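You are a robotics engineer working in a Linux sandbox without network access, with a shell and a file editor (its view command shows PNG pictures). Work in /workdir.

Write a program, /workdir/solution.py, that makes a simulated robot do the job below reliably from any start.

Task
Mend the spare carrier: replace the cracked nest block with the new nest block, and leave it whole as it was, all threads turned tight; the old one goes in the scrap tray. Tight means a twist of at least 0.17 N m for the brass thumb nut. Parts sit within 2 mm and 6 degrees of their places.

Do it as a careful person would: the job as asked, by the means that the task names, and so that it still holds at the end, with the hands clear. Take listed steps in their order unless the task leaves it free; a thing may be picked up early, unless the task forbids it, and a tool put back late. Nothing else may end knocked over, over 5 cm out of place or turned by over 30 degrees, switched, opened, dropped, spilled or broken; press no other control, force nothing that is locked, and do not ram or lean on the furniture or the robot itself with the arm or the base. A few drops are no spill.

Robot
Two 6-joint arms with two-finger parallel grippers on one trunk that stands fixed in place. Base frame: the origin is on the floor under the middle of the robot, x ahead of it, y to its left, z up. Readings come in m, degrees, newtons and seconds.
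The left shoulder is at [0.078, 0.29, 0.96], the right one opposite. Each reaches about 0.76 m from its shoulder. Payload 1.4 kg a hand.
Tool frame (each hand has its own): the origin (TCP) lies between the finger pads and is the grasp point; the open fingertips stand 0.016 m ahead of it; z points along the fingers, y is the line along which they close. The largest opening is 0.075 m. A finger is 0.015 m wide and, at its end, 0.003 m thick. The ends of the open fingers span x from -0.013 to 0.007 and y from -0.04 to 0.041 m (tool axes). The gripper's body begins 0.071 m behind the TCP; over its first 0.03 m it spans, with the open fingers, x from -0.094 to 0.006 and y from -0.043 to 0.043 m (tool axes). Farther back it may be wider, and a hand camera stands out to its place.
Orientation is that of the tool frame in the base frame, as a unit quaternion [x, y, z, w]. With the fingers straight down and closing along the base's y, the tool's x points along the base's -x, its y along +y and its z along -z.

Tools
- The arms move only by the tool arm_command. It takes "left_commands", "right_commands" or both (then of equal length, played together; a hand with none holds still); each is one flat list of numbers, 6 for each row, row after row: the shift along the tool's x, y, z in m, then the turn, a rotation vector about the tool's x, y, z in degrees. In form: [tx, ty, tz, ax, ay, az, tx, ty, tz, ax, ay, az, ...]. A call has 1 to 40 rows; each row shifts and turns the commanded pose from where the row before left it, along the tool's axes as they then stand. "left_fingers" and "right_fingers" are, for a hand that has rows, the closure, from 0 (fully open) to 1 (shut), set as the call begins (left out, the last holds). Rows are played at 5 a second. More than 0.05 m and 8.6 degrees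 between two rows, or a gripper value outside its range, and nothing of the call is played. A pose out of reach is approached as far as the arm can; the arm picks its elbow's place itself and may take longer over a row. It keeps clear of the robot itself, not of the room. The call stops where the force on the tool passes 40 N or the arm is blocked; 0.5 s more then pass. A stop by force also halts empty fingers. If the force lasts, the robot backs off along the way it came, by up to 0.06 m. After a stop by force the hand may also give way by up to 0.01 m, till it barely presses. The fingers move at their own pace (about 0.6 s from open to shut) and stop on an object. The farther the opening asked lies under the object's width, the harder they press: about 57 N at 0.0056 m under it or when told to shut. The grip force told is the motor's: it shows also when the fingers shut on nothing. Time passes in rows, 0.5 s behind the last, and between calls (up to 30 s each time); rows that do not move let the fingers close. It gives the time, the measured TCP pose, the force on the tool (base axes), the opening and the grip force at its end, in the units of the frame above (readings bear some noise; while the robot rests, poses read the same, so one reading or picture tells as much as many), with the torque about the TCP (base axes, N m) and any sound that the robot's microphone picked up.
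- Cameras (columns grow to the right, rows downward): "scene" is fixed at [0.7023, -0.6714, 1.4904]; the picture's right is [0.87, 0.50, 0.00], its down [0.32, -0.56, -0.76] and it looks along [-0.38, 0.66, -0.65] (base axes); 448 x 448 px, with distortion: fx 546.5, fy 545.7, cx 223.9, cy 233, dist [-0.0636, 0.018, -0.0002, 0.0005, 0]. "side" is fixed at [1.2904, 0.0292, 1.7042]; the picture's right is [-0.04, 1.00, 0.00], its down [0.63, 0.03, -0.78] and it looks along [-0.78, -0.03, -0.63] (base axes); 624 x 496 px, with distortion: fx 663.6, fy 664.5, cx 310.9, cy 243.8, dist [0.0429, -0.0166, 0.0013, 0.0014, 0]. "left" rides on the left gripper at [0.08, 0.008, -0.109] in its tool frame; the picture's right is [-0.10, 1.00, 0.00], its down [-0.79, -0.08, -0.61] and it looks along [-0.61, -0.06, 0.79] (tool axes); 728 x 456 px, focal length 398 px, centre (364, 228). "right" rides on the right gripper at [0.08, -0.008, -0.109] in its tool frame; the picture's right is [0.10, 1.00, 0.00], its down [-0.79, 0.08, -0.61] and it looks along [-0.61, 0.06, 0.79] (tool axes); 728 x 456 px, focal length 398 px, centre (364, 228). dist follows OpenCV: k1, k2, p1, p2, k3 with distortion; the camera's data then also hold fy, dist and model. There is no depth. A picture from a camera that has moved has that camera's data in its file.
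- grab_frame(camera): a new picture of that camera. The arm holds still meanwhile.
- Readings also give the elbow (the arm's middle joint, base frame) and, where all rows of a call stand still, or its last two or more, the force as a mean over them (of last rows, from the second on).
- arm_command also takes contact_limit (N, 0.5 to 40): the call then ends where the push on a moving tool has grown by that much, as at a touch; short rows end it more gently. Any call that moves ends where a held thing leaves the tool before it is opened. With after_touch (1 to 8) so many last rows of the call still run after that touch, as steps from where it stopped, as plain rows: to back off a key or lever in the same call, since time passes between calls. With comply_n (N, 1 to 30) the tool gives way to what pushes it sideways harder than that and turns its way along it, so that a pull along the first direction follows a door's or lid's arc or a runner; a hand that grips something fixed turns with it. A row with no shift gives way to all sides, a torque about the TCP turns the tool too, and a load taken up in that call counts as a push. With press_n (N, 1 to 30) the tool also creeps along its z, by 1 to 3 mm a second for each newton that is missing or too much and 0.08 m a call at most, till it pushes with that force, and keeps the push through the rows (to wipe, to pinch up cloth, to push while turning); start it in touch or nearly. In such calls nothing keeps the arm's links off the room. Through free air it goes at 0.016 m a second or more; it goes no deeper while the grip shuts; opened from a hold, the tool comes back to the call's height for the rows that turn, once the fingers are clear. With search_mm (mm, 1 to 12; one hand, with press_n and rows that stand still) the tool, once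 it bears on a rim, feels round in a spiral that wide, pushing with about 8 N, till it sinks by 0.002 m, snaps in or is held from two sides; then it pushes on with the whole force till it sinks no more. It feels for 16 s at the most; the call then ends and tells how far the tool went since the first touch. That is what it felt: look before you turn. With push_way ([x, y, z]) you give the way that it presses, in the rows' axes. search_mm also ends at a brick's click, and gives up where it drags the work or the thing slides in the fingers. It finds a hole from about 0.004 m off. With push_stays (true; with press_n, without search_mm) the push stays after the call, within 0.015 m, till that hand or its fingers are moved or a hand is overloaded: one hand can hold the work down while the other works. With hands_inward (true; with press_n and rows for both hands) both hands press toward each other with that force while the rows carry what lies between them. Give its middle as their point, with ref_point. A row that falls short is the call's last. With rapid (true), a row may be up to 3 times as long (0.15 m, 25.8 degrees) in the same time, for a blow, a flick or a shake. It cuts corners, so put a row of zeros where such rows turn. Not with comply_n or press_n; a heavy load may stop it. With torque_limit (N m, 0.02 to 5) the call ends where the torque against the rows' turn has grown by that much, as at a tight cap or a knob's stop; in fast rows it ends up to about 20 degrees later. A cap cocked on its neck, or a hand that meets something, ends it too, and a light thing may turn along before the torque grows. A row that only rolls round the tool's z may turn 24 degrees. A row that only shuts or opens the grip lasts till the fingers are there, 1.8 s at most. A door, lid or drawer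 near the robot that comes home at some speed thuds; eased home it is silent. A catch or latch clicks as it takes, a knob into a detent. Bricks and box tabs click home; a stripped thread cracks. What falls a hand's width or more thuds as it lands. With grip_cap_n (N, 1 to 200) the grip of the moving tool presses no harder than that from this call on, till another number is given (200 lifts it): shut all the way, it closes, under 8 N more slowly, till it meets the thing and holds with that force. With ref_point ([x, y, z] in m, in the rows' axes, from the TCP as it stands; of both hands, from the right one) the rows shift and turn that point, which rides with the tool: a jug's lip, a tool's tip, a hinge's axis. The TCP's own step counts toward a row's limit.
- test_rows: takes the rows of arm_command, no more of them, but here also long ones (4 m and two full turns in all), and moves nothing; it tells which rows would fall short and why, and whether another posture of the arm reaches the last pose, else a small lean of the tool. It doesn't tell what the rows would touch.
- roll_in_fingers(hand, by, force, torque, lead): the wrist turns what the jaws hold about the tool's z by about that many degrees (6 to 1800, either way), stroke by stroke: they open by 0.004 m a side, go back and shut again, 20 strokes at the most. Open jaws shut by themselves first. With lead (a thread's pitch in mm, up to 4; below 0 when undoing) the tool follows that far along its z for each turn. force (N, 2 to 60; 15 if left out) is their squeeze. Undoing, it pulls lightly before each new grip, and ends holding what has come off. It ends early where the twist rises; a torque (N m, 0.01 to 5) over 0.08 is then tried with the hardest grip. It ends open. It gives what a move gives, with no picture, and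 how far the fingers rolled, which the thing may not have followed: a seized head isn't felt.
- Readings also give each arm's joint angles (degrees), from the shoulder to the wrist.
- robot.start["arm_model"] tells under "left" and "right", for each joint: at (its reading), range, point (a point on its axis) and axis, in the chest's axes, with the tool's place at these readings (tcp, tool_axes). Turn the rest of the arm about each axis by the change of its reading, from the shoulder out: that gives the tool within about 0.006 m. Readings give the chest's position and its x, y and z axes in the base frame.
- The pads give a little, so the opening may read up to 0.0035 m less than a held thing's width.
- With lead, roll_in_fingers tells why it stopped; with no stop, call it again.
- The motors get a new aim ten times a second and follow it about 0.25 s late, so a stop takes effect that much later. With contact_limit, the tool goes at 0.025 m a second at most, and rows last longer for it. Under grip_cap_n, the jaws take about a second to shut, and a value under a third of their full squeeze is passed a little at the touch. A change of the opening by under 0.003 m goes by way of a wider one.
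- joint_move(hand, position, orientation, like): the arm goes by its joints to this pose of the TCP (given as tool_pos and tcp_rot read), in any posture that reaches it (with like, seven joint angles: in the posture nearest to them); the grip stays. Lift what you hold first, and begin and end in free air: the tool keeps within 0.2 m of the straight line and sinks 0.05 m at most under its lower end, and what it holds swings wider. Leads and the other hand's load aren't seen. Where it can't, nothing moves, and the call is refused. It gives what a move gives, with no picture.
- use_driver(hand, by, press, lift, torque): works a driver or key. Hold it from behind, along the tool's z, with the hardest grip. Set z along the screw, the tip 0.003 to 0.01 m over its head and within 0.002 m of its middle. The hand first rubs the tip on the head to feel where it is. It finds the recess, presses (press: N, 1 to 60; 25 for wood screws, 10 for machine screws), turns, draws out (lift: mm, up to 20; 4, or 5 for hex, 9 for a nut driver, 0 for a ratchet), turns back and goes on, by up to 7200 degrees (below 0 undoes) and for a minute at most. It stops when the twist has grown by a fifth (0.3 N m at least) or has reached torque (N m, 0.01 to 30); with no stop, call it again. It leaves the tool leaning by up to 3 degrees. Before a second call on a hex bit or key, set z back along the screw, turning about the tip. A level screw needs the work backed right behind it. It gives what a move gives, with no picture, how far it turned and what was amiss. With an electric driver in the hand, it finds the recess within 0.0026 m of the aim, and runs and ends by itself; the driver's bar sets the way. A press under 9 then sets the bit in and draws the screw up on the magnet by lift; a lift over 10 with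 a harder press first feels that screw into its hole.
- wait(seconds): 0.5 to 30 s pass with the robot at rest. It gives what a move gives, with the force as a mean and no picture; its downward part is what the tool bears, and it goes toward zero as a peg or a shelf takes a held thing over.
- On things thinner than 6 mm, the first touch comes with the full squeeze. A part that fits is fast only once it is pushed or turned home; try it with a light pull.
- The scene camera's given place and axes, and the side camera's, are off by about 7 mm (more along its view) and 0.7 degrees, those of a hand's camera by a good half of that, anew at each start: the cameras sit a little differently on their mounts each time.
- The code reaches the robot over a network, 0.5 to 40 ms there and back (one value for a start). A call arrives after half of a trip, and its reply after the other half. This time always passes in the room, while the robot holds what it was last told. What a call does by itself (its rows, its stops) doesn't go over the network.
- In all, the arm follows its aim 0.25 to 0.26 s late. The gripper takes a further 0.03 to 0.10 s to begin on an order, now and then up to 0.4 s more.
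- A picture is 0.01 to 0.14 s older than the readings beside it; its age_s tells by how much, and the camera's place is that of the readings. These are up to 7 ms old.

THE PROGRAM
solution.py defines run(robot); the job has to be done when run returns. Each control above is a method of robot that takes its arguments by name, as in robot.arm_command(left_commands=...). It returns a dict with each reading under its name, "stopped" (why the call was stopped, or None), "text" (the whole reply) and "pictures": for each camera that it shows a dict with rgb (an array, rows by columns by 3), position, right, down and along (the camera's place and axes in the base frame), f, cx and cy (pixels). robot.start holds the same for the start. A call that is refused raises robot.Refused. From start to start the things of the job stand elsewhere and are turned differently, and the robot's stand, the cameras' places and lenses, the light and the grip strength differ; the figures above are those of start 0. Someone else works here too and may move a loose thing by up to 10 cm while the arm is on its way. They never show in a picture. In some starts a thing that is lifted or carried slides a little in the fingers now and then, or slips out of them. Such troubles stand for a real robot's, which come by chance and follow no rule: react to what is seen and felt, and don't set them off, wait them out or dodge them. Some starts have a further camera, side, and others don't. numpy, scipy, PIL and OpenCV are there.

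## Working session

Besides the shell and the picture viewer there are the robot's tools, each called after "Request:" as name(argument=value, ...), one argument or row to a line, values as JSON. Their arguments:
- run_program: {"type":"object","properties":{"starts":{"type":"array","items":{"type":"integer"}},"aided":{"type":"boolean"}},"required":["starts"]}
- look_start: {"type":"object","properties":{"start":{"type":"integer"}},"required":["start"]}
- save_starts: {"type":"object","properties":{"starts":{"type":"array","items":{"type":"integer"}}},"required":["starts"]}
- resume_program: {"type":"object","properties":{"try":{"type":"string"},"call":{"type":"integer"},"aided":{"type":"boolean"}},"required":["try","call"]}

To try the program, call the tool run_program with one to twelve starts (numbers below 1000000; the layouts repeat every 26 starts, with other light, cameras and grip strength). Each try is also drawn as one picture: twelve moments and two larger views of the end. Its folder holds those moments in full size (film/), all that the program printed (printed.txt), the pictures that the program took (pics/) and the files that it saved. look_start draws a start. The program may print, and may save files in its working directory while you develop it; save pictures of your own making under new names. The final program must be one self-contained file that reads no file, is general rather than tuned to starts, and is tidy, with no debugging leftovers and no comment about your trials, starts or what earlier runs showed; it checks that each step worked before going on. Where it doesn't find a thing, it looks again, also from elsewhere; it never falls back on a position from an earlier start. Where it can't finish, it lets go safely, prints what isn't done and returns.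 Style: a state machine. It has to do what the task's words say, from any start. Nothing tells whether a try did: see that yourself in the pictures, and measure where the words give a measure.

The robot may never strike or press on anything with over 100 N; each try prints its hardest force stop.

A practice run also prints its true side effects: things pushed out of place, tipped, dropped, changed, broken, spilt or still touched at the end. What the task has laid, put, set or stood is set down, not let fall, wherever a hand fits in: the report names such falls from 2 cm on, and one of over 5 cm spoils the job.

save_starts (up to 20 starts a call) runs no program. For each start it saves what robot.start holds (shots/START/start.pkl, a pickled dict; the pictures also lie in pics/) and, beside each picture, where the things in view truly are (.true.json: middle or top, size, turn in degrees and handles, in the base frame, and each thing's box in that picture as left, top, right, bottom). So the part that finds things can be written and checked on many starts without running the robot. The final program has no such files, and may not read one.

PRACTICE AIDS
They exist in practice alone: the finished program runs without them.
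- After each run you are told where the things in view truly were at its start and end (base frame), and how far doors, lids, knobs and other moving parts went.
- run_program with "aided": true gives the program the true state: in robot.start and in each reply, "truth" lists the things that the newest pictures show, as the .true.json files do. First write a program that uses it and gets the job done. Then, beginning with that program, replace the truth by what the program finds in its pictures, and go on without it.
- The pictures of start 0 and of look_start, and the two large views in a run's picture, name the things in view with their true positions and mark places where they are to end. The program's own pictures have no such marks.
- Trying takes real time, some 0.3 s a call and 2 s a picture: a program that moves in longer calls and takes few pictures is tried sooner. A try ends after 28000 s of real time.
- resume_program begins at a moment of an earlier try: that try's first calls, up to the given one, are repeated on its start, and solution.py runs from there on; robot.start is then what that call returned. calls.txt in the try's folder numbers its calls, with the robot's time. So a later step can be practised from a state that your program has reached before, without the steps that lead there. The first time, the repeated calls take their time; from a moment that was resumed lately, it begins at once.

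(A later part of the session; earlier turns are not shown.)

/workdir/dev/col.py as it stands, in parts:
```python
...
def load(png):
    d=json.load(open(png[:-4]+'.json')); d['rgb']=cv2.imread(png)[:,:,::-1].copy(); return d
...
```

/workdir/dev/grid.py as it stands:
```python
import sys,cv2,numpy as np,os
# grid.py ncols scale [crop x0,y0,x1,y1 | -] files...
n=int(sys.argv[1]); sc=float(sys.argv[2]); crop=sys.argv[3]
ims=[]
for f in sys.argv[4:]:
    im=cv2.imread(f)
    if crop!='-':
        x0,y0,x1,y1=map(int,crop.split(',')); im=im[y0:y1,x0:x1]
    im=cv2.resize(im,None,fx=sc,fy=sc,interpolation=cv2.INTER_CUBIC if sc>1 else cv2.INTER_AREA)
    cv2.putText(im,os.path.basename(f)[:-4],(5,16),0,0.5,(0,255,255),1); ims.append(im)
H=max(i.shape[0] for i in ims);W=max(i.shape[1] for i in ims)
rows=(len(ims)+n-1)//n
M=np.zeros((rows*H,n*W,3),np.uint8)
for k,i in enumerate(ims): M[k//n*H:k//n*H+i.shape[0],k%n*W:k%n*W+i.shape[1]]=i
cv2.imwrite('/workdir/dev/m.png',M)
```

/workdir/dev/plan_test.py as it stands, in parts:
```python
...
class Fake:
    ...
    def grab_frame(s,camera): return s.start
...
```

```bash
cd /workdir; sed -n 304,655p dev/job.py
```

```text
        """Makes way for an arm; one that has not seen the carrier yet looks at it from well above."""
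        self.park(self.arms['left' if hand == 'right' else 'right'])
        self.parked.discard(hand)
        self.arm = self.arms[hand]
        for attempt in range(3):
            if hand in self.bench.known:
                break
            if attempt:
                self.park(self.arm)
                self.parked.discard(hand)
                self.find_carrier()
            self.view_from_above(self.bench.carrier, (0, 35, -35)[attempt])
            self.guarded(self.bench.see, self.arm)
        if hand not in self.bench.known:
            raise Trouble('the %s hand does not see the carrier' % hand)
        return self.arm

    def view_from_above(self, thing, turn=0.0):
        """Brings the open hand to where its camera looks down on a thing."""
        arm = self.arm
        x, y = thing[:2, 3] - arm.chain.points[0, :2]
        facing = level(thing[:2, 3], PLATE, np.degrees(np.arctan2(y, x)))
        pose = first(pose for ahead in (-55, -85, -25, -115, 5, -150) for pitch in (12, 22)
                     for pose in [facing @ grip_pose(ahead, 0, 95, turn, pitch)] if arm.room(pose) > ROOM)
        if pose is None:
            raise Trouble('the %s hand cannot get near enough to look' % arm.hand)
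        if arm.opening < 70:
            arm.jaws(75)
        arm.travel(pose)

    def find_carrier(self):
        pose = first(self.bench.spot_carrier(view) for view in self.bench.overviews())
        if pose is not None:
            self.bench.carrier = levelled(pose, PLATE)
        return pose is not None

    # ------------------------------------------------------------ states

    def survey(self):
        """Finds the carrier, from the fixed cameras or else by looking along the bench."""
        for arm in self.arms.values():
            self.park(arm)
        if not self.find_carrier():
            pose = first(self.bench.spot_carrier(view) for view in self.sweep())
            if pose is None:
                raise Trouble('the carrier is not to be seen')
            self.bench.carrier = levelled(pose, PLATE)
        return 'loosen'

    def sweep(self):
        """Pictures from the hands, from several places over the bench."""
        for hand, side in (('left', 1), ('right', -1)):
            self.park(self.arms['left' if hand == 'right' else 'right'])
            self.parked.discard(hand)
            self.arm = self.arms[hand]
            self.arm.jaws(75)
            for yaw in (-40, -10, 20):
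                self.arm.travel(at(0, 300 * side, 0, yaw * side) @ grip_pose(420, 0, 980, 0, 15))
                yield self.arm.look()

    def loosen(self):
        """Undoes a thumb nut as far as its thread safely allows."""
        self.nut.tight = False
        grasp = self.reach_nut(1)
        self.run_nut(grasp, LOOSE)
        self.leave_nut(grasp)
        return 'swing_out' if self.wanted == OLD else 'swing_in'

    def swing_out(self):
        """Lifts a strap out of its support and lays it crosswise beside the block."""
        self.swing(SWUNG, 0.0)
        if self.end > 0:
            self.end = -1
            return 'loosen'
        self.done('free the cracked block')
        self.block = self.carrier
        return 'pick'

    def pick(self):
        """Takes the wanted block, wherever it is, with a hand that can also bring it to its goal."""
        bench = self.bench
        if self.wanted == OLD:
            self.find_tray()
        if 'block' in bench.parts:
            self.block = self.carrier @ bench.parts['block'][1]
        else:
            self.find_block()
        if self.wanted == OLD and self.in_tray(self.block):
            return self.scrapped()
        if self.wanted == NEW and self.seated(self.block):
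            return self.new_seated()
        hand, pitch, turn, direct = self.plan_pick()
        arm = self.use(hand)
        if 'block' in bench.parts:
            self.block = self.carrier @ bench.parts['block'][1]
        arm.jaws(58)
        self.block = forward_of(self.block, turn)
        arm.travel(self.over(self.block, pitch))
        self.block = forward_of(self.see_block(), turn)
        arm.move(lifted(self.block_grip(self.block, pitch), 18))
        arm.settle(lifted(self.block_grip(self.block, pitch), 18), 1.5, 3)
        self.block = forward_of(self.see_block(), turn)
        grip = self.block_grip(self.block, pitch)
        arm.move(grip, pace=5)
        arm.settle(grip, 2, 1.5, 3)
        arm.jaws(0, BLOCK_GRIP)
        bench.parts.pop('block', None)
        self.in_hand = inv(arm.pose) @ self.block
        if not self.holds_block():
            raise Trouble('the fingers shut to %.0f mm, not on the block' % arm.opening)
        raised = levelled(self.block, max(self.block[2, 3] + 0.006, PLATE + CARRY * MM))
        self.carry(raised, pace=4)
        self.measure_in_hand(arm.look())
        arm.settle(raised @ inv(self.in_hand), 2.5, 2, 3)
        return 'hand_over' if not direct else 'scrap' if self.wanted == OLD else 'seat'

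    def scrap(self):
        """Sets the cracked block down in the scrap tray."""
        arm = self.arm
        if self.tray is None:
            self.find_tray()
        for short in (0, 30, 15):
            self.carry(*self.route(self.place_in_tray() @ at(-short, 0, OVER_TRAY)))
            view = arm.look()
            self.measure_in_hand(view)
            before, poses = self.tray, [self.tray @ at(yaw=yaw) for yaw in range(-15, 16, 3)]
            self.tray = self.bench.tray_near(view, poses, 60, [(BLOCK, arm.pose @ self.in_hand)])
            if self.tray is None:
                self.find_tray()
            elif np.linalg.norm(self.tray[:2, 3] - before[:2, 3]) < 0.04:
                break
        spot = self.place_in_tray()
        self.carry(lifted(spot, OVER_TRAY), lifted(spot, 6), pace=6)
        self.set_down(spot)
        self.block = self.bench.spot_block(arm.look(), OLD, spot)
        if self.block is None or not self.in_tray(self.block):
            raise Trouble('the cracked block is not seen in the scrap tray')
        return self.scrapped()

    def scrapped(self):
        self.done('put it in the scrap tray')
        self.wanted, self.block = NEW, None
        return 'pick'

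    def hand_over(self):
        """Sets the block down on the front of the plate, where either hand can take it."""
        spot = self.carrier @ at(LANE)
        self.carry(*self.route(lifted(spot, CARRY)))
        self.see_held()
        spot = self.carrier @ at(LANE)
        self.carry(lifted(spot, 6), pace=5)
        self.set_down(spot)
        return 'pick'

    def seat(self):
        """Slides the new block in under the nuts and lowers it on to the two pins."""
        arm = self.arm
        self.carry(*self.route(self.carrier @ at(LANE, 0, CARRY)))
        self.see_held()
        self.hold_at(at(-36, 0, CARRY), 1.5)
        for _ in range(4):
            self.hold_at(at(0, 0, CARRY), 1.5)
            for _ in range(4):
                self.see_held()
                miss = offset(arm.pose @ self.in_hand, self.carrier)
                if np.hypot(*miss[:2]) + 0.55 * abs(miss[5]) < 0.9 and miss[2] < 12.5:
                    break
                self.hold_at(at(0, 0, 10.5), 0.45)
            if self.press_home():
                break
        else:
            self.carry(self.carrier @ at(0, 0, CARRY), self.carrier @ at(LANE, 0, CARRY), pace=6)
            raise Trouble('the new block does not go on to the pins')
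        self.set_down(self.carrier)
        view = self.bench.see(arm)
        self.block = self.bench.block_near(view, NEW, [self.carrier @ at(z=z) for z in (0, 4, 8)], 5, spread(3, 4, 4, 3))
        if self.block is None or not self.seated(self.block):
            raise Trouble('the new block is not seen sitting flat on the pins')
        return self.new_seated()

    def new_seated(self):
        self.bench.parts['block'] = BLOCK, np.eye(4)
        self.done('seat the new block')
        self.end = 1
        return 'swing_in'

    def swing_in(self):
        """Lifts a strap, swings its toe over the block and lowers its heel into the support."""
        self.swing(0.0, STRAP_FOOT)
        return 'tighten'

    def tighten(self):
        """Runs a thumb nut down, and then turns it by steps till the twist is felt to be enough."""
        grasp = self.reach_nut(-1)
        self.run_nut(grasp, 0.3)
        self.snug(grasp)
        self.nut.tight = True
        self.leave_nut(grasp)
        if self.nuts[-self.end].tight:
            return 'inspect'
        self.end = -self.end
        return 'swing_in'

    def inspect(self):
        """Looks at each end of the carrier, and goes back to a clamp that has shifted."""
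        bench = self.bench
        for self.end in (self.end, -self.end):
            arm = self.use(OWN_HAND[self.end])
            arm.jaws(33)
            arm.travel(self.heel_pose(self.plan_heel(), 0, 40))
            view = bench.see(arm)
            angle, height = bench.strap_state(view, self.end)
            if abs(angle) > 4.8 or abs(height - STRAP_FOOT) > 2:
                print('inspect: a strap lies at %.0f degrees and %.0f mm' % (angle, height))
                return 'loosen'
        block = bench.block_near(view, NEW, [self.carrier], 4, spread(3, 3, 3, 3))
        if block is None or not self.seated(block):
            raise Trouble('the new block is not seen in its place')
        self.done('clamp it and tighten the nuts')
        return 'finish'

    # ------------------------------------------------------------ the nuts

    def plan_turns(self):
        """The hand, pitch and range of yaw with which the nut is best turned."""
        plans = []
        for hand in OWN_HAND[self.end], OWN_HAND[-self.end]:
            carrier = self.bench.known.get(hand, self.bench.carrier)
            for pitch in (10, 15, 20, 25):
                yaws = []
                for yaw in range(-170, 171, 5):
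                    poses = (carrier @ grip_pose(0, self.end * STUD, z, yaw, pitch) for z in (HOVER - 4, 28))
                    yaws = yaws + [yaw] if all(self.arms[hand].room(pose) > ROOM + 2 for pose in poses) else []
                    if len(yaws) > 8:
                        worth = yaws[-1] - yaws[0] - 5 * pitch + 40 * (hand == self.arm.hand)
                        plans.append((worth, hand, pitch, float(yaws[0]), float(yaws[-1])))
        if not plans:
            raise Trouble('a thumb nut is out of reach')
        return max(plans)[1:]

    def nut_pose(self, grasp, yaw, above=0.0):
        """The fingers round the upper part of the nut, well above the strap."""
        height = STRAP_TOP + max(self.nut.rise + 5, 7) + 8 * np.sin(np.radians(grasp.pitch)) + above
        return self.carrier @ grip_pose(0, self.end * STUD, height, yaw, grasp.pitch)

    def reach_nut(self, way):
        """Puts the open fingers round the nut, ready for a stroke: way is 1 to undo it and -1 to do it up."""
        for _ in range(3):
            hand, pitch, low, high = self.plan_turns()
            informed = hand in self.bench.known
            arm = self.use(hand)
            if informed:
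                break
        grasp = SimpleNamespace(pitch=pitch, way=way, yaw=0.0)
        grasp.start, grasp.stop = (low, high)[::way]
        self.bench.unsure.add(('nut', self.end))
        arm.jaws(39)
        for grasp.yaw in (grasp.stop, (low + high) / 2, grasp.start):
            arm.travel(self.carrier @ grip_pose(0, self.end * STUD, HOVER - 4, grasp.yaw, pitch))
            view = self.bench.see(arm)
        self.nut.seen(self.bench.nut_rise(view, self.end))
        arm.settle(self.nut_pose(grasp, grasp.yaw, 16), 2, 3)
        arm.move(self.nut_pose(grasp, grasp.yaw), pace=5)
        return grasp

    def leave_nut(self, grasp):
        self.bench.parts['nut', self.end] = NUT, at(0, self.end * STUD, STRAP_TOP + self.nut.rise)
        self.bench.unsure.discard(('nut', self.end))
        self.arm.move(self.carrier @ grip_pose(0, self.end * STUD, HOVER, grasp.yaw, grasp.pitch), pace=10)

    def roll(self, grasp, yaw, holding, **options):
        """Turns the hand about the stud: with the thread if it holds the nut, else in a low arch."""
        count, turn = int(abs(yaw - grasp.yaw) / (16 if holding else 20)) + 1, yaw - grasp.yaw
        poses = [self.nut_pose(grasp, grasp.yaw + share * turn,
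                               share * turn / 360 * PITCH if holding else 3 * min(1, 5 * share, 4 * (1 - share)))
                 for share in np.arange(1, count + 1) / count]
        before = self.arm.joints[5]
        try:
            self.arm.move(*poses, swing=24, **options)
        except Trouble:
            turn = np.sign(turn) * abs(np.degrees(self.arm.joints[5] - before))
            raise
        finally:
            grasp.yaw += turn
            self.nut.turned(turn * holding)

    def ready_at_nut(self, grasp, yaw):
        """Brings the open fingers round to a yaw, keeping them above the strap."""
        arm = self.arm
        if abs(grasp.yaw - yaw) > 1:
            if arm.miss(self.nut_pose(grasp, grasp.yaw))[2] > 3 * MM:
                arm.move(self.nut_pose(grasp, grasp.yaw, 3), pace=4)
            self.roll(grasp, yaw, False)
        arm.settle(self.nut_pose(grasp, yaw), 2.0, 1.5, 4)
        if np.linalg.norm(arm.miss(self.nut_pose(grasp, yaw))[:3]) > 6 * MM:
            raise Trouble('the fingers do not get round the nut')

    def take_nut(self, grasp, yaw, force):
        self.ready_at_nut(grasp, yaw)
        self.arm.jaws(0, force)
        if not 20.5 < self.arm.opening < 26:
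            raise Trouble('the fingers shut to %.0f mm, not on the nut' % self.arm.opening)

    def run_nut(self, grasp, goal):
        """Turns the nut, stroke by stroke, to a height over its seat."""
        for _ in range(30):
            wanted = (goal - self.nut.rise) * grasp.way / PITCH * 360
            if wanted < 30:
                return
            self.take_nut(grasp, grasp.start, UNDO_GRIP if grasp.way > 0 and self.nut.rise < 1 else NUT_GRIP)
            self.roll(grasp, grasp.start + grasp.way * min(wanted, abs(grasp.stop - grasp.start)), True)
            self.arm.jaws(39)
            self.nut.seen(self.bench.nut_rise(self.bench.see(self.arm), self.end))
        raise Trouble('the thumb nut does not follow the fingers')

    def snug(self, grasp):
        """Tightens by small steps; the twist is the reading less that of the same steps with an empty hand."""
        arm, middle = self.arm, (grasp.start + grasp.stop) / 2
        half = min(45, (grasp.start - grasp.stop) / 2)
        yaws = np.linspace(middle + half, middle - half, 9)
        self.ready_at_nut(grasp, yaws[0])
        friction = []
        for yaw in yaws[1:]:
            self.roll(grasp, yaw, False, rest=3)
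            friction.append(arm.moment[2])
        friction = np.convolve(np.pad(friction, 1, 'edge'), [0.25, 0.5, 0.25], 'valid')
        force = NUT_GRIP
        for _ in range(7):
            self.take_nut(grasp, yaws[0], force)
            twists = [0.0, 0.0]
            for yaw, idle in zip(yaws[1:], friction):
                self.roll(grasp, yaw, True, rest=3)
                twists.append(arm.moment[2] - idle)
                if np.mean(twists[-2:]) > 1.7 * TIGHT or np.median(twists[-4:]) > 1.3 * TIGHT:
                    arm.jaws(39)
                    if (self.bench.nut_rise(self.bench.see(arm), self.end) or 0) > 1.6:
                        raise Trouble('the thumb nut is stiff but stands above its seat')
                    self.nut.rise = 0.0
                    return
            arm.jaws(39)
            if np.median(twists) > 0.5 * TIGHT:
                force += 7
        raise Trouble('the thumb nut does not get tight')

    # ------------------------------------------------------------ the straps

    def heel_pose(self, grasp, angle, height):
        """The fingers across a strap's heel, leaning outward so that they keep off the nut."""
        strap = self.carrier @ Bench.strap_pose(self.end, angle, height)
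        return strap @ grip_pose(0, grasp.out, grasp.up, -90, grasp.pitch)

    def plan_heel(self):
```

```bash
cd /workdir; P=runs/038_start232/pics; ls $P | sed -n 1,400p | grep png | tail -32 | tr '\n' ' '; python3 dev/grid.py 2 1 - $P/509_left.png $P/516_left.png $P/522_left.png $P/530_left.png
```

```text
369_left.png 375_left.png 381_left.png 387_left.png 395_left.png 432_left.png 437_right.png 441_right.png 444_right.png 448_right.png 450_right.png 452_right.png 454_right.png 459_right.png 465_left.png 467_left.png 469_left.png 480_left.png 485_left.png 496_left.png 503_left.png 509_left.png 516_left.png 522_left.png 530_left.png 535_left.png 537_left.png 539_left.png 546_left.png 552_left.png 589_left.png 595_right.png 
```

View /workdir/dev/m.png

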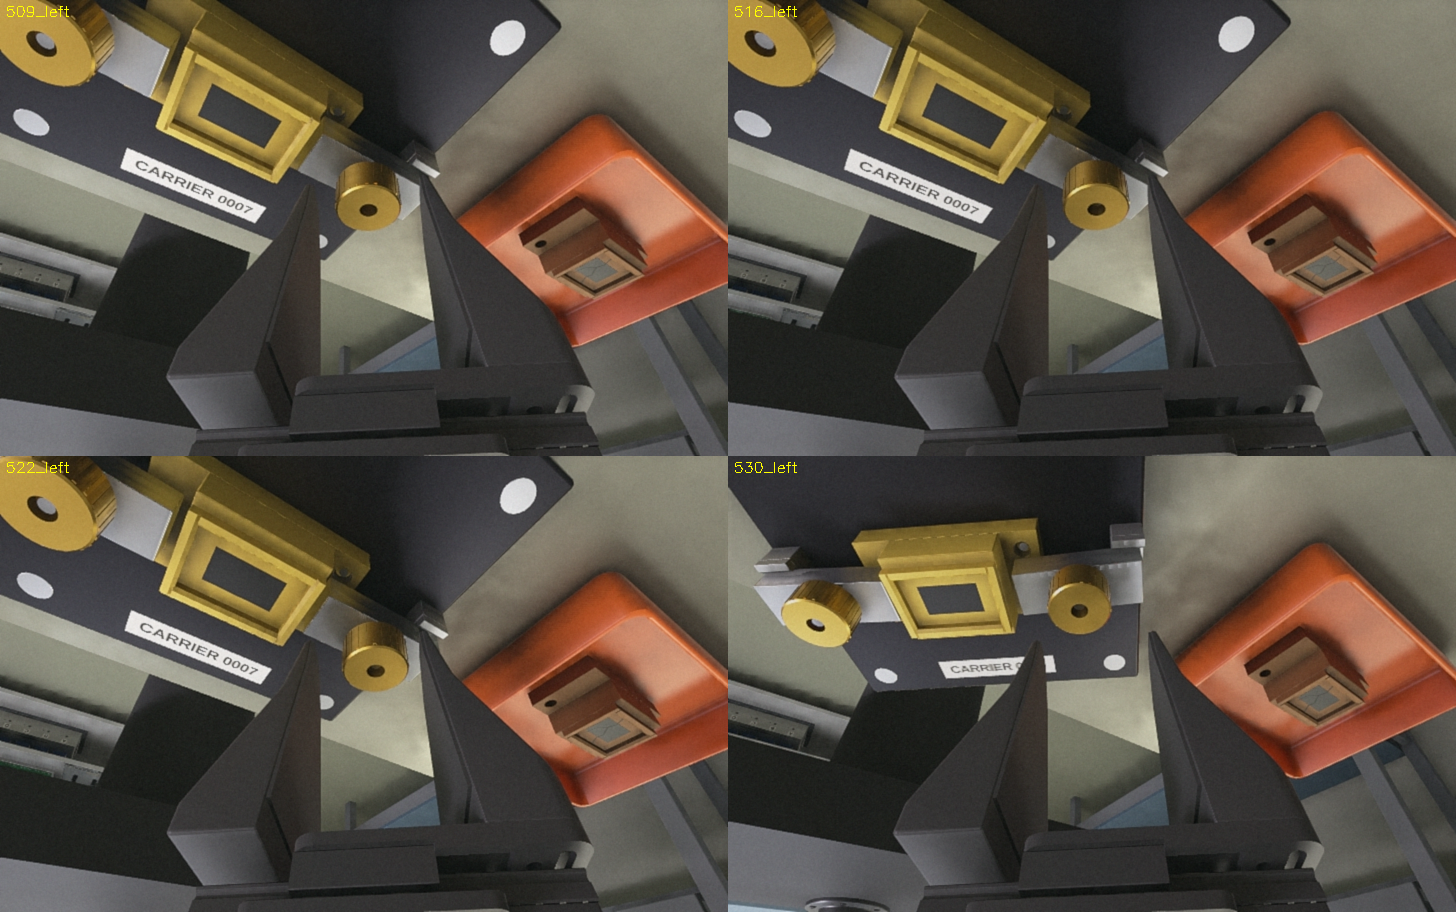

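```bash
cd /workdir; ls runs/038_start232; ls runs/038_start232/pics | tail -60 | tr '\n' ' '; grep -n "^class \|^def \|    def " dev/core.py | sed -n 1,200p | tr '\n' ';' | cut -c1-5000
```

```text
calls.txt
film
film.png
pics
printed.txt
solution.py
381_left.json 381_left.png 387_left.json 387_left.png 395_left.json 395_left.png 432_left.json 432_left.png 437_right.json 437_right.png 441_right.json 441_right.png 444_right.json 444_right.png 448_right.json 448_right.png 450_right.json 450_right.png 452_right.json 452_right.png 454_right.json 454_right.png 459_right.json 459_right.png 465_left.json 465_left.png 467_left.json 467_left.png 469_left.json 469_left.png 480_left.json 480_left.png 485_left.json 485_left.png 496_left.json 496_left.png 503_left.json 503_left.png 509_left.json 509_left.png 516_left.json 516_left.png 522_left.json 522_left.png 530_left.json 530_left.png 535_left.json 535_left.png 537_left.json 537_left.png 539_left.json 539_left.png 546_left.json 546_left.png 552_left.json 552_left.png 589_left.json 589_left.png 595_right.json 595_right.png 14:class Trouble(Exception):;18:def first(found):;24:def rotation(vector):;28:def rotation_vector(matrix):;32:def frame(turn, place):;38:def at(x=0.0, y=0.0, z=0.0, yaw=0.0, pitch=0.0, roll=0.0):;44:def twist(step):;49:def untwist(pose):;53:def nudged(pose, step):;58:def gap(pose, goal):;63:def apply(pose, points):;67:def offset(pose, origin):;73:def heading(pose):;77:def tilt(pose):;81:def wrap(angle, period=360.0):;85:def spread(shift, lift, lean, yaw):;92:class Outline:;97:    def __init__(self, parts=()):;103:    def add(self, points, tangents, bright, facing=(0, 0, 0)):;109:    def line(self, a, b, step=2.5, bright=(0, 0, 0), facing=(0, 0, 0)):;115:    def rect(self, x0, x1, y0, y1, z, bright=0, step=2.5,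 facing=0):;122:    def posts(self, x, y, z0, z1):;127:    def circle(self, x, y, z, radius, bright=0, count=16):;132:    def box(self, x0, x1, y0, y1, z0, z1):;135:    def disc(self, x, y, z0, z1, radius):;138:    def hides(self, points, eye, skin=0.0002):;162:def carrier_outline():;184:def block_outline():;206:def strap_outline():;216:def nut_outline():;226:def tray_outline():;244:def finger_corners(opening, side):;251:def finger_outline(opening):;267:def balanced(rgb):;278:class View:;281:    def __init__(self, picture):;295:    def project(self, points):;299:    def cells(self, pixels):;304:    def mask_fingers(self, mount, opening):;314:    def colour(self, name):;320:    def share_of(self, name, pose, points, others=()):;328:    def patches(self, name, height, area):;343:    def unhidden(self, shape, pose, others):;350:    def normals(self, shape, pose, chosen):;360:    def edges(self, blur):;373:    def search(self, shape, poses, reach=0.0, step=1.5, blur=2, others=(), keep=1):;389:    def nearest_edges(self, pixels, normals, brighter, radius):;404:    def fit(self, shape, pose, sigma, radii=(6, 4, 3, 2, 2), others=(), prior=None):;429:    def match(self, shape, poses, reach, sigma, others=()):;439:def level(place, height, yaw=0.0):;444:def levelled(pose, height):;450:class Chain:;454:    def __init__(self, start, hand):;465:    def forward(self, joints):;475:    def spare(self, joints):;479:    def solve(self, goal, joints):;490:class Arm:;500:    def __init__(self, robot, hand):;512:    def note(self, reply):;519:    def note_pose(self, read):;524:    def come_from(self, joints):;528:    def correction(self, joints):;532:    def pose(self):;535:    def joints_for(self, goal, near):;543:    def learn(self, carrier, seen, moved):;569:    def look(self):;579:    def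 calibrate(self, picture):;590:    def posture(self, goal):;598:    def room(self, *goals):;608:    def send(self, commands, **options):;629:    def anchor(self):;637:    def lead(self):;642:    def friction(self, joints):;646:    def lag(self, joints):;650:    def follow(self, path, rest=1, **options):;661:    def move(self, *goals, pace=20.0, swing=7.5, **options):;674:    def raised(self, joints, height):;682:    def travel(self, goal):;696:    def miss(self, goal):;699:    def settle(self, goal, across=1.0, along=1.5, tries=6, axis=(0, 0, 1)):;725:    def jaws(self, opening, force=200.0):;733:def lifted(pose, height):;737:def grip_pose(x, y, z, yaw, pitch=0.0, roll=0.0):;
```

```bash
cd /workdir; n=$(grep -n "^class Arm" dev/core.py | cut -d: -f1); sed -n "$n,\$p" dev/core.py; cat dev/runner.py
```

```text
class Arm:
    """Moves a hand to true poses: allows for the joints' friction and for the error of their readings."""
    FRICTION = np.radians([0.48, 3.1, 0.8, 0.68, 0.7, 0.65])  # the shoulder's is for a metre of reach
    PLAY = np.radians([0.16, 0, 0, 0, 0, 0])
    SAG = np.radians([0, -0.2, -0.15, 0, 0, 0])
    SMALLEST = np.radians([0.08, 0.7, 0.2, 0.12, 0.12, 0.4])
    STRAIGHTEST = 35.0
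    JOINT_ERROR = np.radians([1.2, 1.2, 1.2, 1.5, 1.5, 2.0])
    LOOSE_ERROR = spread(2.5, 2.5, 0.4, 0.4)

    def __init__(self, robot, hand):
        self.robot, self.hand = robot, hand
        self.chain = Chain(robot.start, hand)
        self.joints, self.sticking = np.zeros(6), np.zeros((2, 6))
        self.errors = np.zeros(15)
        self.doubt = np.diag(np.r_[self.JOINT_ERROR, self.LOOSE_ERROR, np.ones(3)] ** 2)
        self.note(robot.start)
        self.command, self.last_look = self.read, self.joints
        self.mount = inv(self.read) @ View(robot.start['pictures'][hand]).pose
        self.nominal_mount, self.mount_share, self.astray = self.mount, 0.0, True
        self.calibrate(robot.start['pictures'][hand])

    def note(self, reply):
        self.reply = reply
        self.note_pose(frame(Rotation.from_quat(reply[self.hand + '_tcp_rot']).as_matrix(), reply[self.hand + '_tool_pos']))
        self.opening = reply[self.hand + '_opening'] / MM
        self.gripping = reply[self.hand + '_finger_force'] > 5
        self.moment = np.array(reply[self.hand + '_moment'])

    def note_pose(self, read):
        rough = np.radians(self.reply[self.hand + '_joint angles'])[Chain.JOINTS]
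        self.read, self.motors = read, first((self.chain.solve(read, rough), rough))
        self.come_from(self.joints)

    def come_from(self, joints):
        """Within its play, a joint stays behind its motor on the side that it came from."""
        self.joints = np.clip(joints, self.motors - self.PLAY, self.motors + self.PLAY)

    def correction(self, joints):
        return self.chain.forward(joints)[1] @ self.errors[:6] + self.errors[6:12]

    @property
    def pose(self):
        return nudged(self.chain.forward(self.joints)[0], self.correction(self.joints))

    def joints_for(self, goal, near):
        """The joint readings at which the tool truly stands at the goal, or None."""
        for _ in range(2):
            near = self.chain.solve(nudged(goal, -self.correction(near)), near)
            if near is None:
                break
        return near

    def learn(self, carrier, seen, moved):
        """Kalman update of the reading errors from the carrier as seen; gives the carrier's level pose."""
        keep = np.exp(-np.linalg.norm((self.joints - self.last_look) * (1, 1, 1, 1, 1, 0.3)) / 2 - 0.02)
        self.last_look = self.joints
        before = self.pose
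        in_tool = inv(before) @ seen
        fade = np.r_[np.ones(6), np.full(6, keep), np.ones(3)]
        creep = np.ones(3) if moved else spread(0.3, 0, 0, 0.1)[[0, 1, 5]]
        noise = np.r_[np.zeros(6), self.LOOSE_ERROR ** 2 * (1 - keep ** 2), creep ** 2]
        self.errors[12:] = 0
        self.errors, self.doubt = self.errors * fade, self.doubt * np.outer(fade, fade) + np.diag(noise)
        gain = None
        for _ in range(3):
            tool = self.pose
            seen = tool @ in_tool
            placed = nudged(carrier, np.r_[self.errors[12:14], 0, 0, 0, self.errors[14]])
            if gain is None:
                lever = np.eye(6)
                lever[:3, 3:] = np.cross(np.eye(3), seen[:3, 3] - tool[:3, 3]).T
                slope = np.c_[lever @ self.chain.forward(self.joints)[1], lever, -np.eye(6)[:, [0, 1, 5]]]
                total = slope @ self.doubt @ slope.T + np.diag(spread(0.1, 0.2, 0.15, 0.1) ** 2)
                gain, prior = self.doubt @ slope.T @ inv(total), self.errors
                self.doubt = self.doubt - gain @ slope @ self.doubt
            self.errors = prior + gain @ (gap(seen, placed) + slope @ (self.errors - prior))
        return nudged(carrier, np.r_[self.errors[12:14], 0, 0, 0, self.errors[14]])

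    def look(self):
        picture = self.robot.grab_frame(camera=self.hand)['pictures'][self.hand]
        if self.mount_share < 0.85 and self.opening > 70:
            self.calibrate(picture)
        view = View(picture)
        self.note_pose(view.pose @ inv(self.nominal_mount))
        view.pose = self.pose @ self.mount
        view.mask_fingers(self.mount, self.opening)
        return view

    def calibrate(self, picture):
        """Finds where the camera truly sits on the hand, from the outline of the fingers."""
        view = View(picture)
        view.pose = np.eye(4)
        shape = Outline([(finger_outline(self.opening), inv(self.nominal_mount))])
        starts = view.search(shape, [at(z=z) for z in np.arange(-15, 15.1, 1.5)], 9, 0.6, 1, keep=3)
        for start in starts:
            shift, share, _ = view.fit(shape, start, spread(3, 5, 0.3, 0.3), (4, 3, 2, 2), prior=np.eye(4))
            if share > self.mount_share:
                self.mount, self.mount_share = self.nominal_mount @ inv(shift), share

    def posture(self, goal):
        """The joints for a pose, with the elbow up and the wrist unflipped, or None."""
        side, (x, y) = (1 if self.hand == 'left' else -1), goal[:2, 3] - self.chain.points[0, :2]
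        swivel = np.arctan2(-side * y, x)
        roll = np.radians(wrap(side * (heading(goal) - 180) + np.degrees(swivel)))
        joints = self.joints_for(goal, np.array([swivel, 0.6, 1.3, 0.9, 1.57, np.clip(roll, -2, 2)]))
        return joints if joints is not None and self.chain.spare(joints) > 0 else None

    def room(self, *goals):
        """The least angle (degrees) that a joint has to spare at any of these poses."""
        least = 90.0
        for goal in goals:
            joints = self.posture(goal)
            if joints is None:
                return -90.0
            least = min(least, self.chain.spare(joints), np.degrees(joints[2]) - self.STRAIGHTEST)
        return least

    def send(self, commands, **options):
        """Plays one row for each commanded pose. Rows are rounded here, so that the command stays known exactly."""
        rows, last = [], self.command
        for command in commands:
            whole, origin = gap(last, command), last
            size = max(np.linalg.norm(whole[:3]) / 0.045, np.linalg.norm(whole[3:]) / np.radians(8.3))
            parts = int(size / (3 if options.get('rapid') else 1)) + 1
            for part in range(parts):
                step = untwist(inv(last) @ nudged(origin, whole * (part + 1) / parts))
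                shift, turn = step[:3].round(4), np.degrees(step[3:]).round(1)
                last = last @ twist(np.r_[shift, np.radians(turn)])
                rows.append((np.r_[shift, turn], last))
        for begin in range(0, len(rows), 40):
            batch = rows[begin:begin + 40]
            options[self.hand + '_commands'] = [float(value) for row, _ in batch for value in row]
            self.note(self.robot.arm_command(**options))
            self.command = batch[-1][1]
            if self.reply['stopped'] or 'out of reach' in self.reply['text']:
                self.command, self.astray = self.read, True
                raise Trouble('the %s arm stopped short: %s' % (self.hand, self.reply['stopped'] or 'out of reach'))

    def anchor(self):
        """Tells the arm, in free air, an absolute pose, so that its command is known exactly."""
        goal = self.read
        self.note(self.robot.joint_move(
            hand=self.hand, position=goal[:3, 3].tolist(), like=list(self.reply[self.hand + '_joint angles']),
            orientation=Rotation.from_matrix(goal[:3, :3]).as_quat().tolist()))
        self.command, self.astray = goal, False

    def lead(self):
        """How far the commanded joints are ahead of the read ones."""
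        commanded = self.chain.solve(self.command, self.joints)
        return np.zeros(6) if commanded is None else commanded - self.joints

    def friction(self, joints):
        reach = np.linalg.norm(self.chain.forward(joints)[0][:2, 3] - self.chain.points[0, :2])
        return self.FRICTION * (1, reach, 1, 1, 1, 1)

    def lag(self, joints):
        """The lead at which each joint moves backward (first row) and forward (second row)."""
        return (self.sticking + [[-1], [1]]) * self.friction(joints) + self.SAG

    def follow(self, path, rest=1, **options):
        """Plays a path of joint readings, each joint's command leading by its friction."""
        joints, lead, commands = self.joints, self.lead(), []
        for after in path:
            lead = np.clip(lead + 4 * (after - joints), *self.lag(after))
            joints = after
            commands.append(self.chain.forward(joints + lead)[0])
        self.send(commands + commands[-1:] * rest, **options)
        if len(path) > 4:
            self.come_from(path[-4])

    def move(self, *goals, pace=20.0, swing=7.5, **options):
        """Goes straight through the goals, by at most pace (mm) and swing (degrees) a row."""
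        path, last = [self.joints], self.pose
        for goal in goals:
            whole = gap(last, goal)
            parts = int(max(np.linalg.norm(whole[:3]) / MM / pace, np.degrees(np.linalg.norm(whole[3:])) / swing)) + 1
            for part in range(parts):
                path.append(self.joints_for(nudged(last, whole * (part + 1) / parts), path[-1]))
                if path[-1] is None:
                    raise Trouble('a pose is out of reach of the %s arm' % self.hand)
            last = goal
        self.follow(path[1:], rapid=swing > 8, **options)

    def raised(self, joints, height):
        """The joints with the shoulder lifted, where need be, till the tool is at that height."""
        joints = joints.copy()
        for _ in range(2):
            pose, jacobian = self.chain.forward(joints)
            joints[1] += max(0, height - pose[2, 3] - self.correction(joints)[2]) / min(jacobian[2, 1], -0.15)
        return joints

    def travel(self, goal):
        """Goes by the joints from one place in free air to another, in an arch."""
        target, start = self.posture(goal), self.pose
        if target is None:
            raise Trouble('a pose is out of reach of the %s arm' % self.hand)
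        distance = np.linalg.norm(goal[:3, 3] - start[:3, 3])
        parts = int(max(distance / 0.04, np.abs(target - self.joints).max() / np.radians(12), 2)) + 1
        path = []
        for share in np.arange(1, parts + 1) / parts:
            arch = min(0.04, 0.3 * distance) * min(1, 4 * share, 4 * (1 - share))
            height = start[2, 3] + share * (goal[2, 3] - start[2, 3]) + arch
            path.append(self.raised(self.joints + share * (target - self.joints), height))
        self.follow(path, rest=2, rapid=True)

    def miss(self, goal):
        return gap(self.pose, goal)

    def settle(self, goal, across=1.0, along=1.5, tries=6, axis=(0, 0, 1)):
        """Works the tool to the goal, to within so many mm across and along an axis.

        Only those joints are moved that have far enough to go; how hard they stick is learnt on the way."""
        weights = np.array([1, 1, 0.7, 0.04, 0.04, 0.06])
        self.sticking *= 0.8
        for _ in range(tries):
            miss = self.miss(goal)
            if np.linalg.norm(np.cross(miss[:3], axis)) < across * MM and abs(miss[:3] @ axis) < along * MM \
                    and np.linalg.norm(miss[3:]) < np.radians(1.5 * across):
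                return
            before, jacobian = self.joints, self.chain.forward(self.joints)[1] * weights[:, None]
            used = np.ones(6, bool)
            while True:
                step = np.zeros(6)
                step[used] = np.linalg.lstsq(jacobian[:, used], miss * weights, rcond=None)[0]
                worth = np.where(used, np.abs(step) / self.SMALLEST, np.inf)
                if worth.min() >= 1 or used.sum() == 1:
                    break
                used[worth.argmin()] = False
            way, lag, friction = ((step > 0).astype(int), np.arange(6)), self.lag(before), self.friction(before)
            rest = np.clip(self.lead(), lag.mean(0) - friction / 2, lag.mean(0) + friction / 2)
            self.send([self.chain.forward(before + np.where(used, step + lag[way], rest))[0]])
            self.sticking[way] += used * 0.5 * np.clip(before + step - self.joints, -0.008, 0.008) / friction
            self.sticking = self.sticking.clip(-1, 1)

    def jaws(self, opening, force=200.0):
        """Sets the fingers to an opening (mm), pressing with at most that force; a wound-up arm is eased first."""
        if np.linalg.norm(gap(self.read, self.command)[3:]) > np.radians(2.3):
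            self.send([self.chain.forward(self.joints + 0.55 * np.clip(self.lead(), *self.lag(self.joints)))[0]])
        closure = float(np.clip(1 - opening / 75.0, 0, 1))
        self.send([self.command], grip_cap_n=force, **{self.hand + '_fingers': closure})


def lifted(pose, height):
    return nudged(pose, [0, 0, height * MM, 0, 0, 0])


def grip_pose(x, y, z, yaw, pitch=0.0, roll=0.0):
    """The tool with the middle of its fingertips at a point (mm), fingers down, the camera toward -x at yaw 0.

    With a pitch the fingers point away from the camera's side."""
    return at(x, y, z, yaw, -pitch, roll) @ at(pitch=180) @ at(1.0, 0, -FINGERTIP)
import sys; sys.path.append('/workdir/dev')
from devrun import *
def run(robot):
    go(robot,tries=4)
```

```bash
cd /workdir; cp solution.py dev/final_c_copy.py; cat > dev/peek.py <<'EOF'
def run(robot):
    print(robot.start['text'][:1500])
    robot.grab_frame(camera='left')
    robot.grab_frame(camera='scene')
EOF
cp dev/peek.py solution.py; for n in 503 509 516 522 530; do python3 - <<EOF
import json,numpy as np
d=json.load(open('runs/038_start232/pics/${n}_left.json'))
print($n, {k:(np.round(v,4).tolist() if not isinstance(v,str) else v) for k,v in d.items() if k in('position','along','age_s')})
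EOF
done
```

```text
503 {'position': [0.5383, 0.0626, 0.9671], 'along': [-0.5725, -0.4525, -0.6837], 'age_s': 0.069}
509 {'position': [0.5392, 0.0626, 0.9694], 'along': [-0.5665, -0.4574, -0.6855], 'age_s': 0.079}
516 {'position': [0.5384, 0.0622, 0.9675], 'along': [-0.5677, -0.4622, -0.6813], 'age_s': 0.098}
522 {'position': [0.5383, 0.0623, 0.9645], 'along': [-0.5785, -0.4457, -0.6831], 'age_s': 0.074}
530 {'position': [0.5366, 0.0603, 0.9865], 'along': [-0.5769, -0.451, -0.6811], 'age_s': 0.09}
```

Request:
resume_program(
  try="038_start232",
  call=480,
  aided=true,
)

```text
start 232: the program ran to its end; ended at 660 s after 2 calls; force stops 0; side effects: none; picture: runs/039_start232/film.png
truly, at the start (base frame, m): new nest block middle [0.398, 0.208, 0.814], turned 91.0 degrees; strap clamp middle [0.468, 0.112, 0.838], turned -90.0 degrees; strap clamp middle [0.468, 0.008, 0.838], turned -90.0 degrees; brass thumb nut middle [0.468, 0.112, 0.851], turned -90.0 degrees; brass thumb nut middle [0.468, 0.008, 0.851], turned -90.0 degrees; cracked nest block middle [0.468, 0.06, 0.836], turned -90.0 degrees; scrap tray top [0.468, -0.15, 0.804], turned -90.0 degrees; spare carrier middle [0.468, 0.06, 0.828], turned -90.0 degrees; scrap tray middle [0.468, -0.15, 0.816], turned -90.0 degrees; spare part tray middle [0.48, 0.279, 0.804], turned -88.0 degrees; emergency stop button middle [0.66, 0.278, 0.881], slid to 0.0 (shut 0.0, open 0.007); start button middle [0.642, -0.125, 0.853], slid to -0.0 (shut 0.0, open 0.003); timer dial middle [0.644, -0.03, 0.859], turned to -60.0 degrees (shut -60.0, open 60.0); feed button middle [0.644, 0.345, 0.855], slid to -0.0 (shut 0.0, open 0.003); green pass box middle [0.68, 0.175, 0.817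], turned -88.0 degrees
truly, at the end (base frame, m): new nest block middle [0.43, 0.06, 0.836], turned 129.0 degrees; strap clamp middle [0.397, 0.1, 0.838], turned -53.0 degrees; strap clamp middle [0.463, 0.018, 0.838], turned -48.0 degrees; brass thumb nut middle [0.398, 0.1, 0.851], turned -76.0 degrees; brass thumb nut middle [0.464, 0.019, 0.852], turned 61.0 degrees; cracked nest block middle [0.471, -0.152, 0.818], turned -91.0 degrees; scrap tray top [0.468, -0.15, 0.804], turned -90.0 degrees; spare carrier middle [0.431, 0.059, 0.828], turned -51.0 degrees; scrap tray middle [0.468, -0.15, 0.816], turned -90.0 degrees; timer dial middle [0.644, -0.03, 0.859], turned to -60.0 degrees (shut -60.0, open 60.0); start button middle [0.642, -0.125, 0.853], slid to -0.0 (shut 0.0, open 0.003); red reject box middle [0.684, 0.075, 0.817], turned -93.0 degrees; curing box middle [0.715, -0.075, 0.828], turned -90.0 degrees; spare part tray middle [0.48, 0.279, 0.804], turned -88.0 degrees; green pass box middle [0.68, 0.175, 0.817], turned -88.0 degrees; curing box lid middle [0.749, -0.075, 0.884], turned to -0.0 degrees (shut 0.0, open 105.0)
truly, parts that move: emergency stop button slides from 0 (shut) to 7 (open) mm: 0 at the start, 0 to 0 on the way, 0 at the end; start button slides from 0 (shut) to 3 (open) mm: -0 at the start, -0 to -0 on the way, -0 at the end; timer dial turns from -60 (shut) to 60 (open) degrees: -60 at the start, -60 to -60 on the way, -60 at the end; feed button slides from 0 (shut) to 3 (open) mm: -0 at the start, -0 to -0 on the way, -0 at the end; return button slides from 0 (shut) to 3 (open) mm: -0 at the start, -0 to -0 on the way, -0 at the end; store button slides from 0 (shut) to 3 (open) mm: -0 at the start, -0 to -0 on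 the way, -0 at the end; curing box lid turns from 0 (shut) to 105 (open) degrees: -0 at the start, -0 to -0 on the way, -0 at the end; trim dial turns from -90 (shut) to 90 (open) degrees: 0 at the start, 0 to 0 on the way, 0 at the end
clock: 660.0
left_tool_pos: [0.4558, -0.0043, 0.8991]
left_tcp_rot: [-0.534, 0.841, 0.021, 0.082]
left_contact_force: [-9.6, 8.7, -3.1]
left_moment: [-0.03, -0.01, -0.03]
left_opening: 0.0243
left_finger_force: 0.0
left_joint angles: [35.9, 54.6, 0.0, 42.1, 82.0, 99.7, 100.5]
left_elbow: [0.2512, 0.1621, 1.113]
right_tool_pos: [0.239, -0.4739, 1.0182]
right_tcp_rot: [0.266, 0.957, -0.046, 0.109]
right_contact_force: [0.1, -0.5, 1.4]
right_moment: [0.0, -0.02, 0.03]
right_opening: 0.0331
right_finger_force: 0.0
right_joint angles: [-42.8, -7.4, 0.0, 102.0, 71.9, 89.0, -11.6]
right_elbow: [0.0498, -0.2899, 1.2223]
left joints allow a turn about the tool's z of: [10.0, -10.0]
chest position: [-0.0, -0.0002, 0.9601]
chest axes: [[1.0, 0.0, 0.0], [0.0, 1.0, 0.0], [0.0, 0.0, 1.0]]
```

Request:
resume_program(
  try="038_start232",
  call=476,
  aided=true,
)

```text
start 232: the program ran to its end; ended at 656 s after 2 calls; force stops 0; side effects: none; picture: runs/040_start232/film.png
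truly, at the start (base frame, m): new nest block middle [0.398, 0.208, 0.814], turned 91.0 degrees; strap clamp middle [0.468, 0.112, 0.838], turned -90.0 degrees; strap clamp middle [0.468, 0.008, 0.838], turned -90.0 degrees; brass thumb nut middle [0.468, 0.112, 0.851], turned -90.0 degrees; brass thumb nut middle [0.468, 0.008, 0.851], turned -90.0 degrees; cracked nest block middle [0.468, 0.06, 0.836], turned -90.0 degrees; scrap tray top [0.468, -0.15, 0.804], turned -90.0 degrees; spare carrier middle [0.468, 0.06, 0.828], turned -90.0 degrees; scrap tray middle [0.468, -0.15, 0.816], turned -90.0 degrees; spare part tray middle [0.48, 0.279, 0.804], turned -88.0 degrees; emergency stop button middle [0.66, 0.278, 0.881], slid to 0.0 (shut 0.0, open 0.007); start button middle [0.642, -0.125, 0.853], slid to -0.0 (shut 0.0, open 0.003); timer dial middle [0.644, -0.03, 0.859], turned to -60.0 degrees (shut -60.0, open 60.0); feed button middle [0.644, 0.345, 0.855], slid to -0.0 (shut 0.0, open 0.003); green pass box middle [0.68, 0.175, 0.817], turned -88.0 degrees
truly, at the end (base frame, m): new nest block middle [0.43, 0.06, 0.836], turned 129.0 degrees; strap clamp middle [0.397, 0.1, 0.838], turned -53.0 degrees; strap clamp middle [0.463, 0.018, 0.838], turned -48.0 degrees; brass thumb nut middle [0.398, 0.1, 0.851], turned -76.0 degrees; brass thumb nut middle [0.464, 0.019, 0.852], turned 61.0 degrees; cracked nest block middle [0.471, -0.152, 0.818], turned -91.0 degrees; scrap tray top [0.468, -0.15, 0.804], turned -90.0 degrees; spare carrier middle [0.431, 0.059, 0.828], turned -51.0 degrees; scrap tray middle [0.468, -0.15, 0.816], turned -90.0 degrees; timer dial middle [0.644, -0.03, 0.859], turned to -60.0 degrees (shut -60.0, open 60.0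); start button middle [0.642, -0.125, 0.853], slid to -0.0 (shut 0.0, open 0.003); red reject box middle [0.684, 0.075, 0.817], turned -93.0 degrees; curing box middle [0.715, -0.075, 0.828], turned -90.0 degrees; spare part tray middle [0.48, 0.279, 0.804], turned -88.0 degrees; green pass box middle [0.68, 0.175, 0.817], turned -88.0 degrees; curing box lid middle [0.749, -0.075, 0.884], turned to -0.0 degrees (shut 0.0, open 105.0)
truly, parts that move: emergency stop button slides from 0 (shut) to 7 (open) mm: 0 at the start, 0 to 0 on the way, 0 at the end; start button slides from 0 (shut) to 3 (open) mm: -0 at the start, -0 to -0 on the way, -0 at the end; timer dial turns from -60 (shut) to 60 (open) degrees: -60 at the start, -60 to -60 on the way, -60 at the end; feed button slides from 0 (shut) to 3 (open) mm: -0 at the start, -0 to -0 on the way, -0 at the end; return button slides from 0 (shut) to 3 (open) mm: -0 at the start, -0 to -0 on the way, -0 at the end; store button slides from 0 (shut) to 3 (open) mm: -0 at the start, -0 to -0 on the way, -0 at the end; curing box lid turns from 0 (shut) to 105 (open) degrees: -0 at the start, -0 to -0 on the way, -0 at the end; trim dial turns from -90 (shut) to 90 (open) degrees: 0 at the start, 0 to 0 on the way, 0 at the end
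clock: 655.6
left_tool_pos: [0.4615, -0.0015, 0.8717]
left_tcp_rot: [-0.529, 0.844, 0.017, 0.085]
left_contact_force: [-3.8, 4.0, -0.7]
left_moment: [-0.06, 0.01, -0.08]
left_opening: 0.0388
left_finger_force: 0.0
left_joint angles: [35.2, 54.2, 0.0, 49.1, 74.8, 99.7, 99.1]
left_elbow: [0.2512, 0.1651, 1.114]
right_tool_pos: [0.2391, -0.474, 1.0182]
right_tcp_rot: [0.265, 0.957, -0.046, 0.109]
right_contact_force: [0.1, -0.6, 1.5]
right_moment: [0.0, -0.02, 0.03]
right_opening: 0.0331
right_finger_force: 0.0
right_joint angles: [-42.8, -7.4, 0.0, 102.0, 71.8, 89.0, -11.6]
right_elbow: [0.0498, -0.2899, 1.2223]
left joints allow a turn about the tool's z of: [30.0, -10.0]
chest position: [-0.0, -0.0002, 0.9601]
chest axes: [[1.0, 0.0, 0.0], [0.0, 1.0, 0.0], [0.0, 0.0, 1.0]]
```

Request:
resume_program(
  try="038_start232",
  call=475,
  aided=true,
)

```text
start 232: the program ran to its end; ended at 652 s after 2 calls; force stops 0; side effects: none; picture: runs/041_start232/film.png
truly, at the start (base frame, m): new nest block middle [0.398, 0.208, 0.814], turned 91.0 degrees; strap clamp middle [0.468, 0.112, 0.838], turned -90.0 degrees; strap clamp middle [0.468, 0.008, 0.838], turned -90.0 degrees; brass thumb nut middle [0.468, 0.112, 0.851], turned -90.0 degrees; brass thumb nut middle [0.468, 0.008, 0.851], turned -90.0 degrees; cracked nest block middle [0.468, 0.06, 0.836], turned -90.0 degrees; scrap tray top [0.468, -0.15, 0.804], turned -90.0 degrees; spare carrier middle [0.468, 0.06, 0.828], turned -90.0 degrees; scrap tray middle [0.468, -0.15, 0.816], turned -90.0 degrees; spare part tray middle [0.48, 0.279, 0.804], turned -88.0 degrees; emergency stop button middle [0.66, 0.278, 0.881], slid to 0.0 (shut 0.0, open 0.007); start button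 middle [0.642, -0.125, 0.853], slid to -0.0 (shut 0.0, open 0.003); timer dial middle [0.644, -0.03, 0.859], turned to -60.0 degrees (shut -60.0, open 60.0); feed button middle [0.644, 0.345, 0.855], slid to -0.0 (shut 0.0, open 0.003); green pass box middle [0.68, 0.175, 0.817], turned -88.0 degrees
truly, at the end (base frame, m): new nest block middle [0.462, 0.061, 0.836], turned 90.0 degrees; strap clamp middle [0.461, 0.113, 0.838], turned -92.0 degrees; strap clamp middle [0.461, 0.008, 0.838], turned -89.0 degrees; brass thumb nut middle [0.462, 0.113, 0.851], turned -115.0 degrees; brass thumb nut middle [0.462, 0.009, 0.852], turned 22.0 degrees; cracked nest block middle [0.471, -0.152, 0.818], turned -91.0 degrees; scrap tray top [0.468, -0.15, 0.804], turned -90.0 degrees; spare carrier middle [0.462, 0.061, 0.828], turned -90.0 degrees; scrap tray middle [0.468, -0.15, 0.816], turned -90.0 degrees; timer dial middle [0.644, -0.03, 0.859], turned to -60.0 degrees (shut -60.0, open 60.0); start button middle [0.642, -0.125, 0.853], slid to -0.0 (shut 0.0, open 0.003); red reject box middle [0.684, 0.075, 0.817], turned -93.0 degrees; curing box middle [0.715, -0.075, 0.828], turned -90.0 degrees; spare part tray middle [0.48, 0.279, 0.804], turned -88.0 degrees; green pass box middle [0.68, 0.175, 0.817], turned -88.0 degrees; curing box lid middle [0.749, -0.075, 0.884], turned to -0.0 degrees (shut 0.0, open 105.0)
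truly, parts that move: emergency stop button slides from 0 (shut) to 7 (open) mm: 0 at the start, 0 to 0 on the way, 0 at the end; start button slides from 0 (shut) to 3 (open) mm: -0 at the start, -0 to -0 on the way, -0 at the end; timer dial turns from -60 (shut) to 60 (open) degrees: -60 at the start, -60 to -60 on the way, -60 at the end; feed button slides from 0 (shut) to 3 (open) mm: -0 at the start, -0 to -0 on the way, -0 at the end; return button slides from 0 (shut) to 3 (open) mm: -0 at the start, -0 to -0 on the way, -0 at the end; store button slides from 0 (shut) to 3 (open) mm: -0 at the start, -0 to -0 on the way, -0 at the end; curing box lid turns from 0 (shut) to 105 (open) degrees: -0 at the start, -0 to -0 on the way, -0 at the end; trim dial turns from -90 (shut) to 90 (open) degrees: 0 at the start, 0 to 0 on the way, 0 at the end
taken
```

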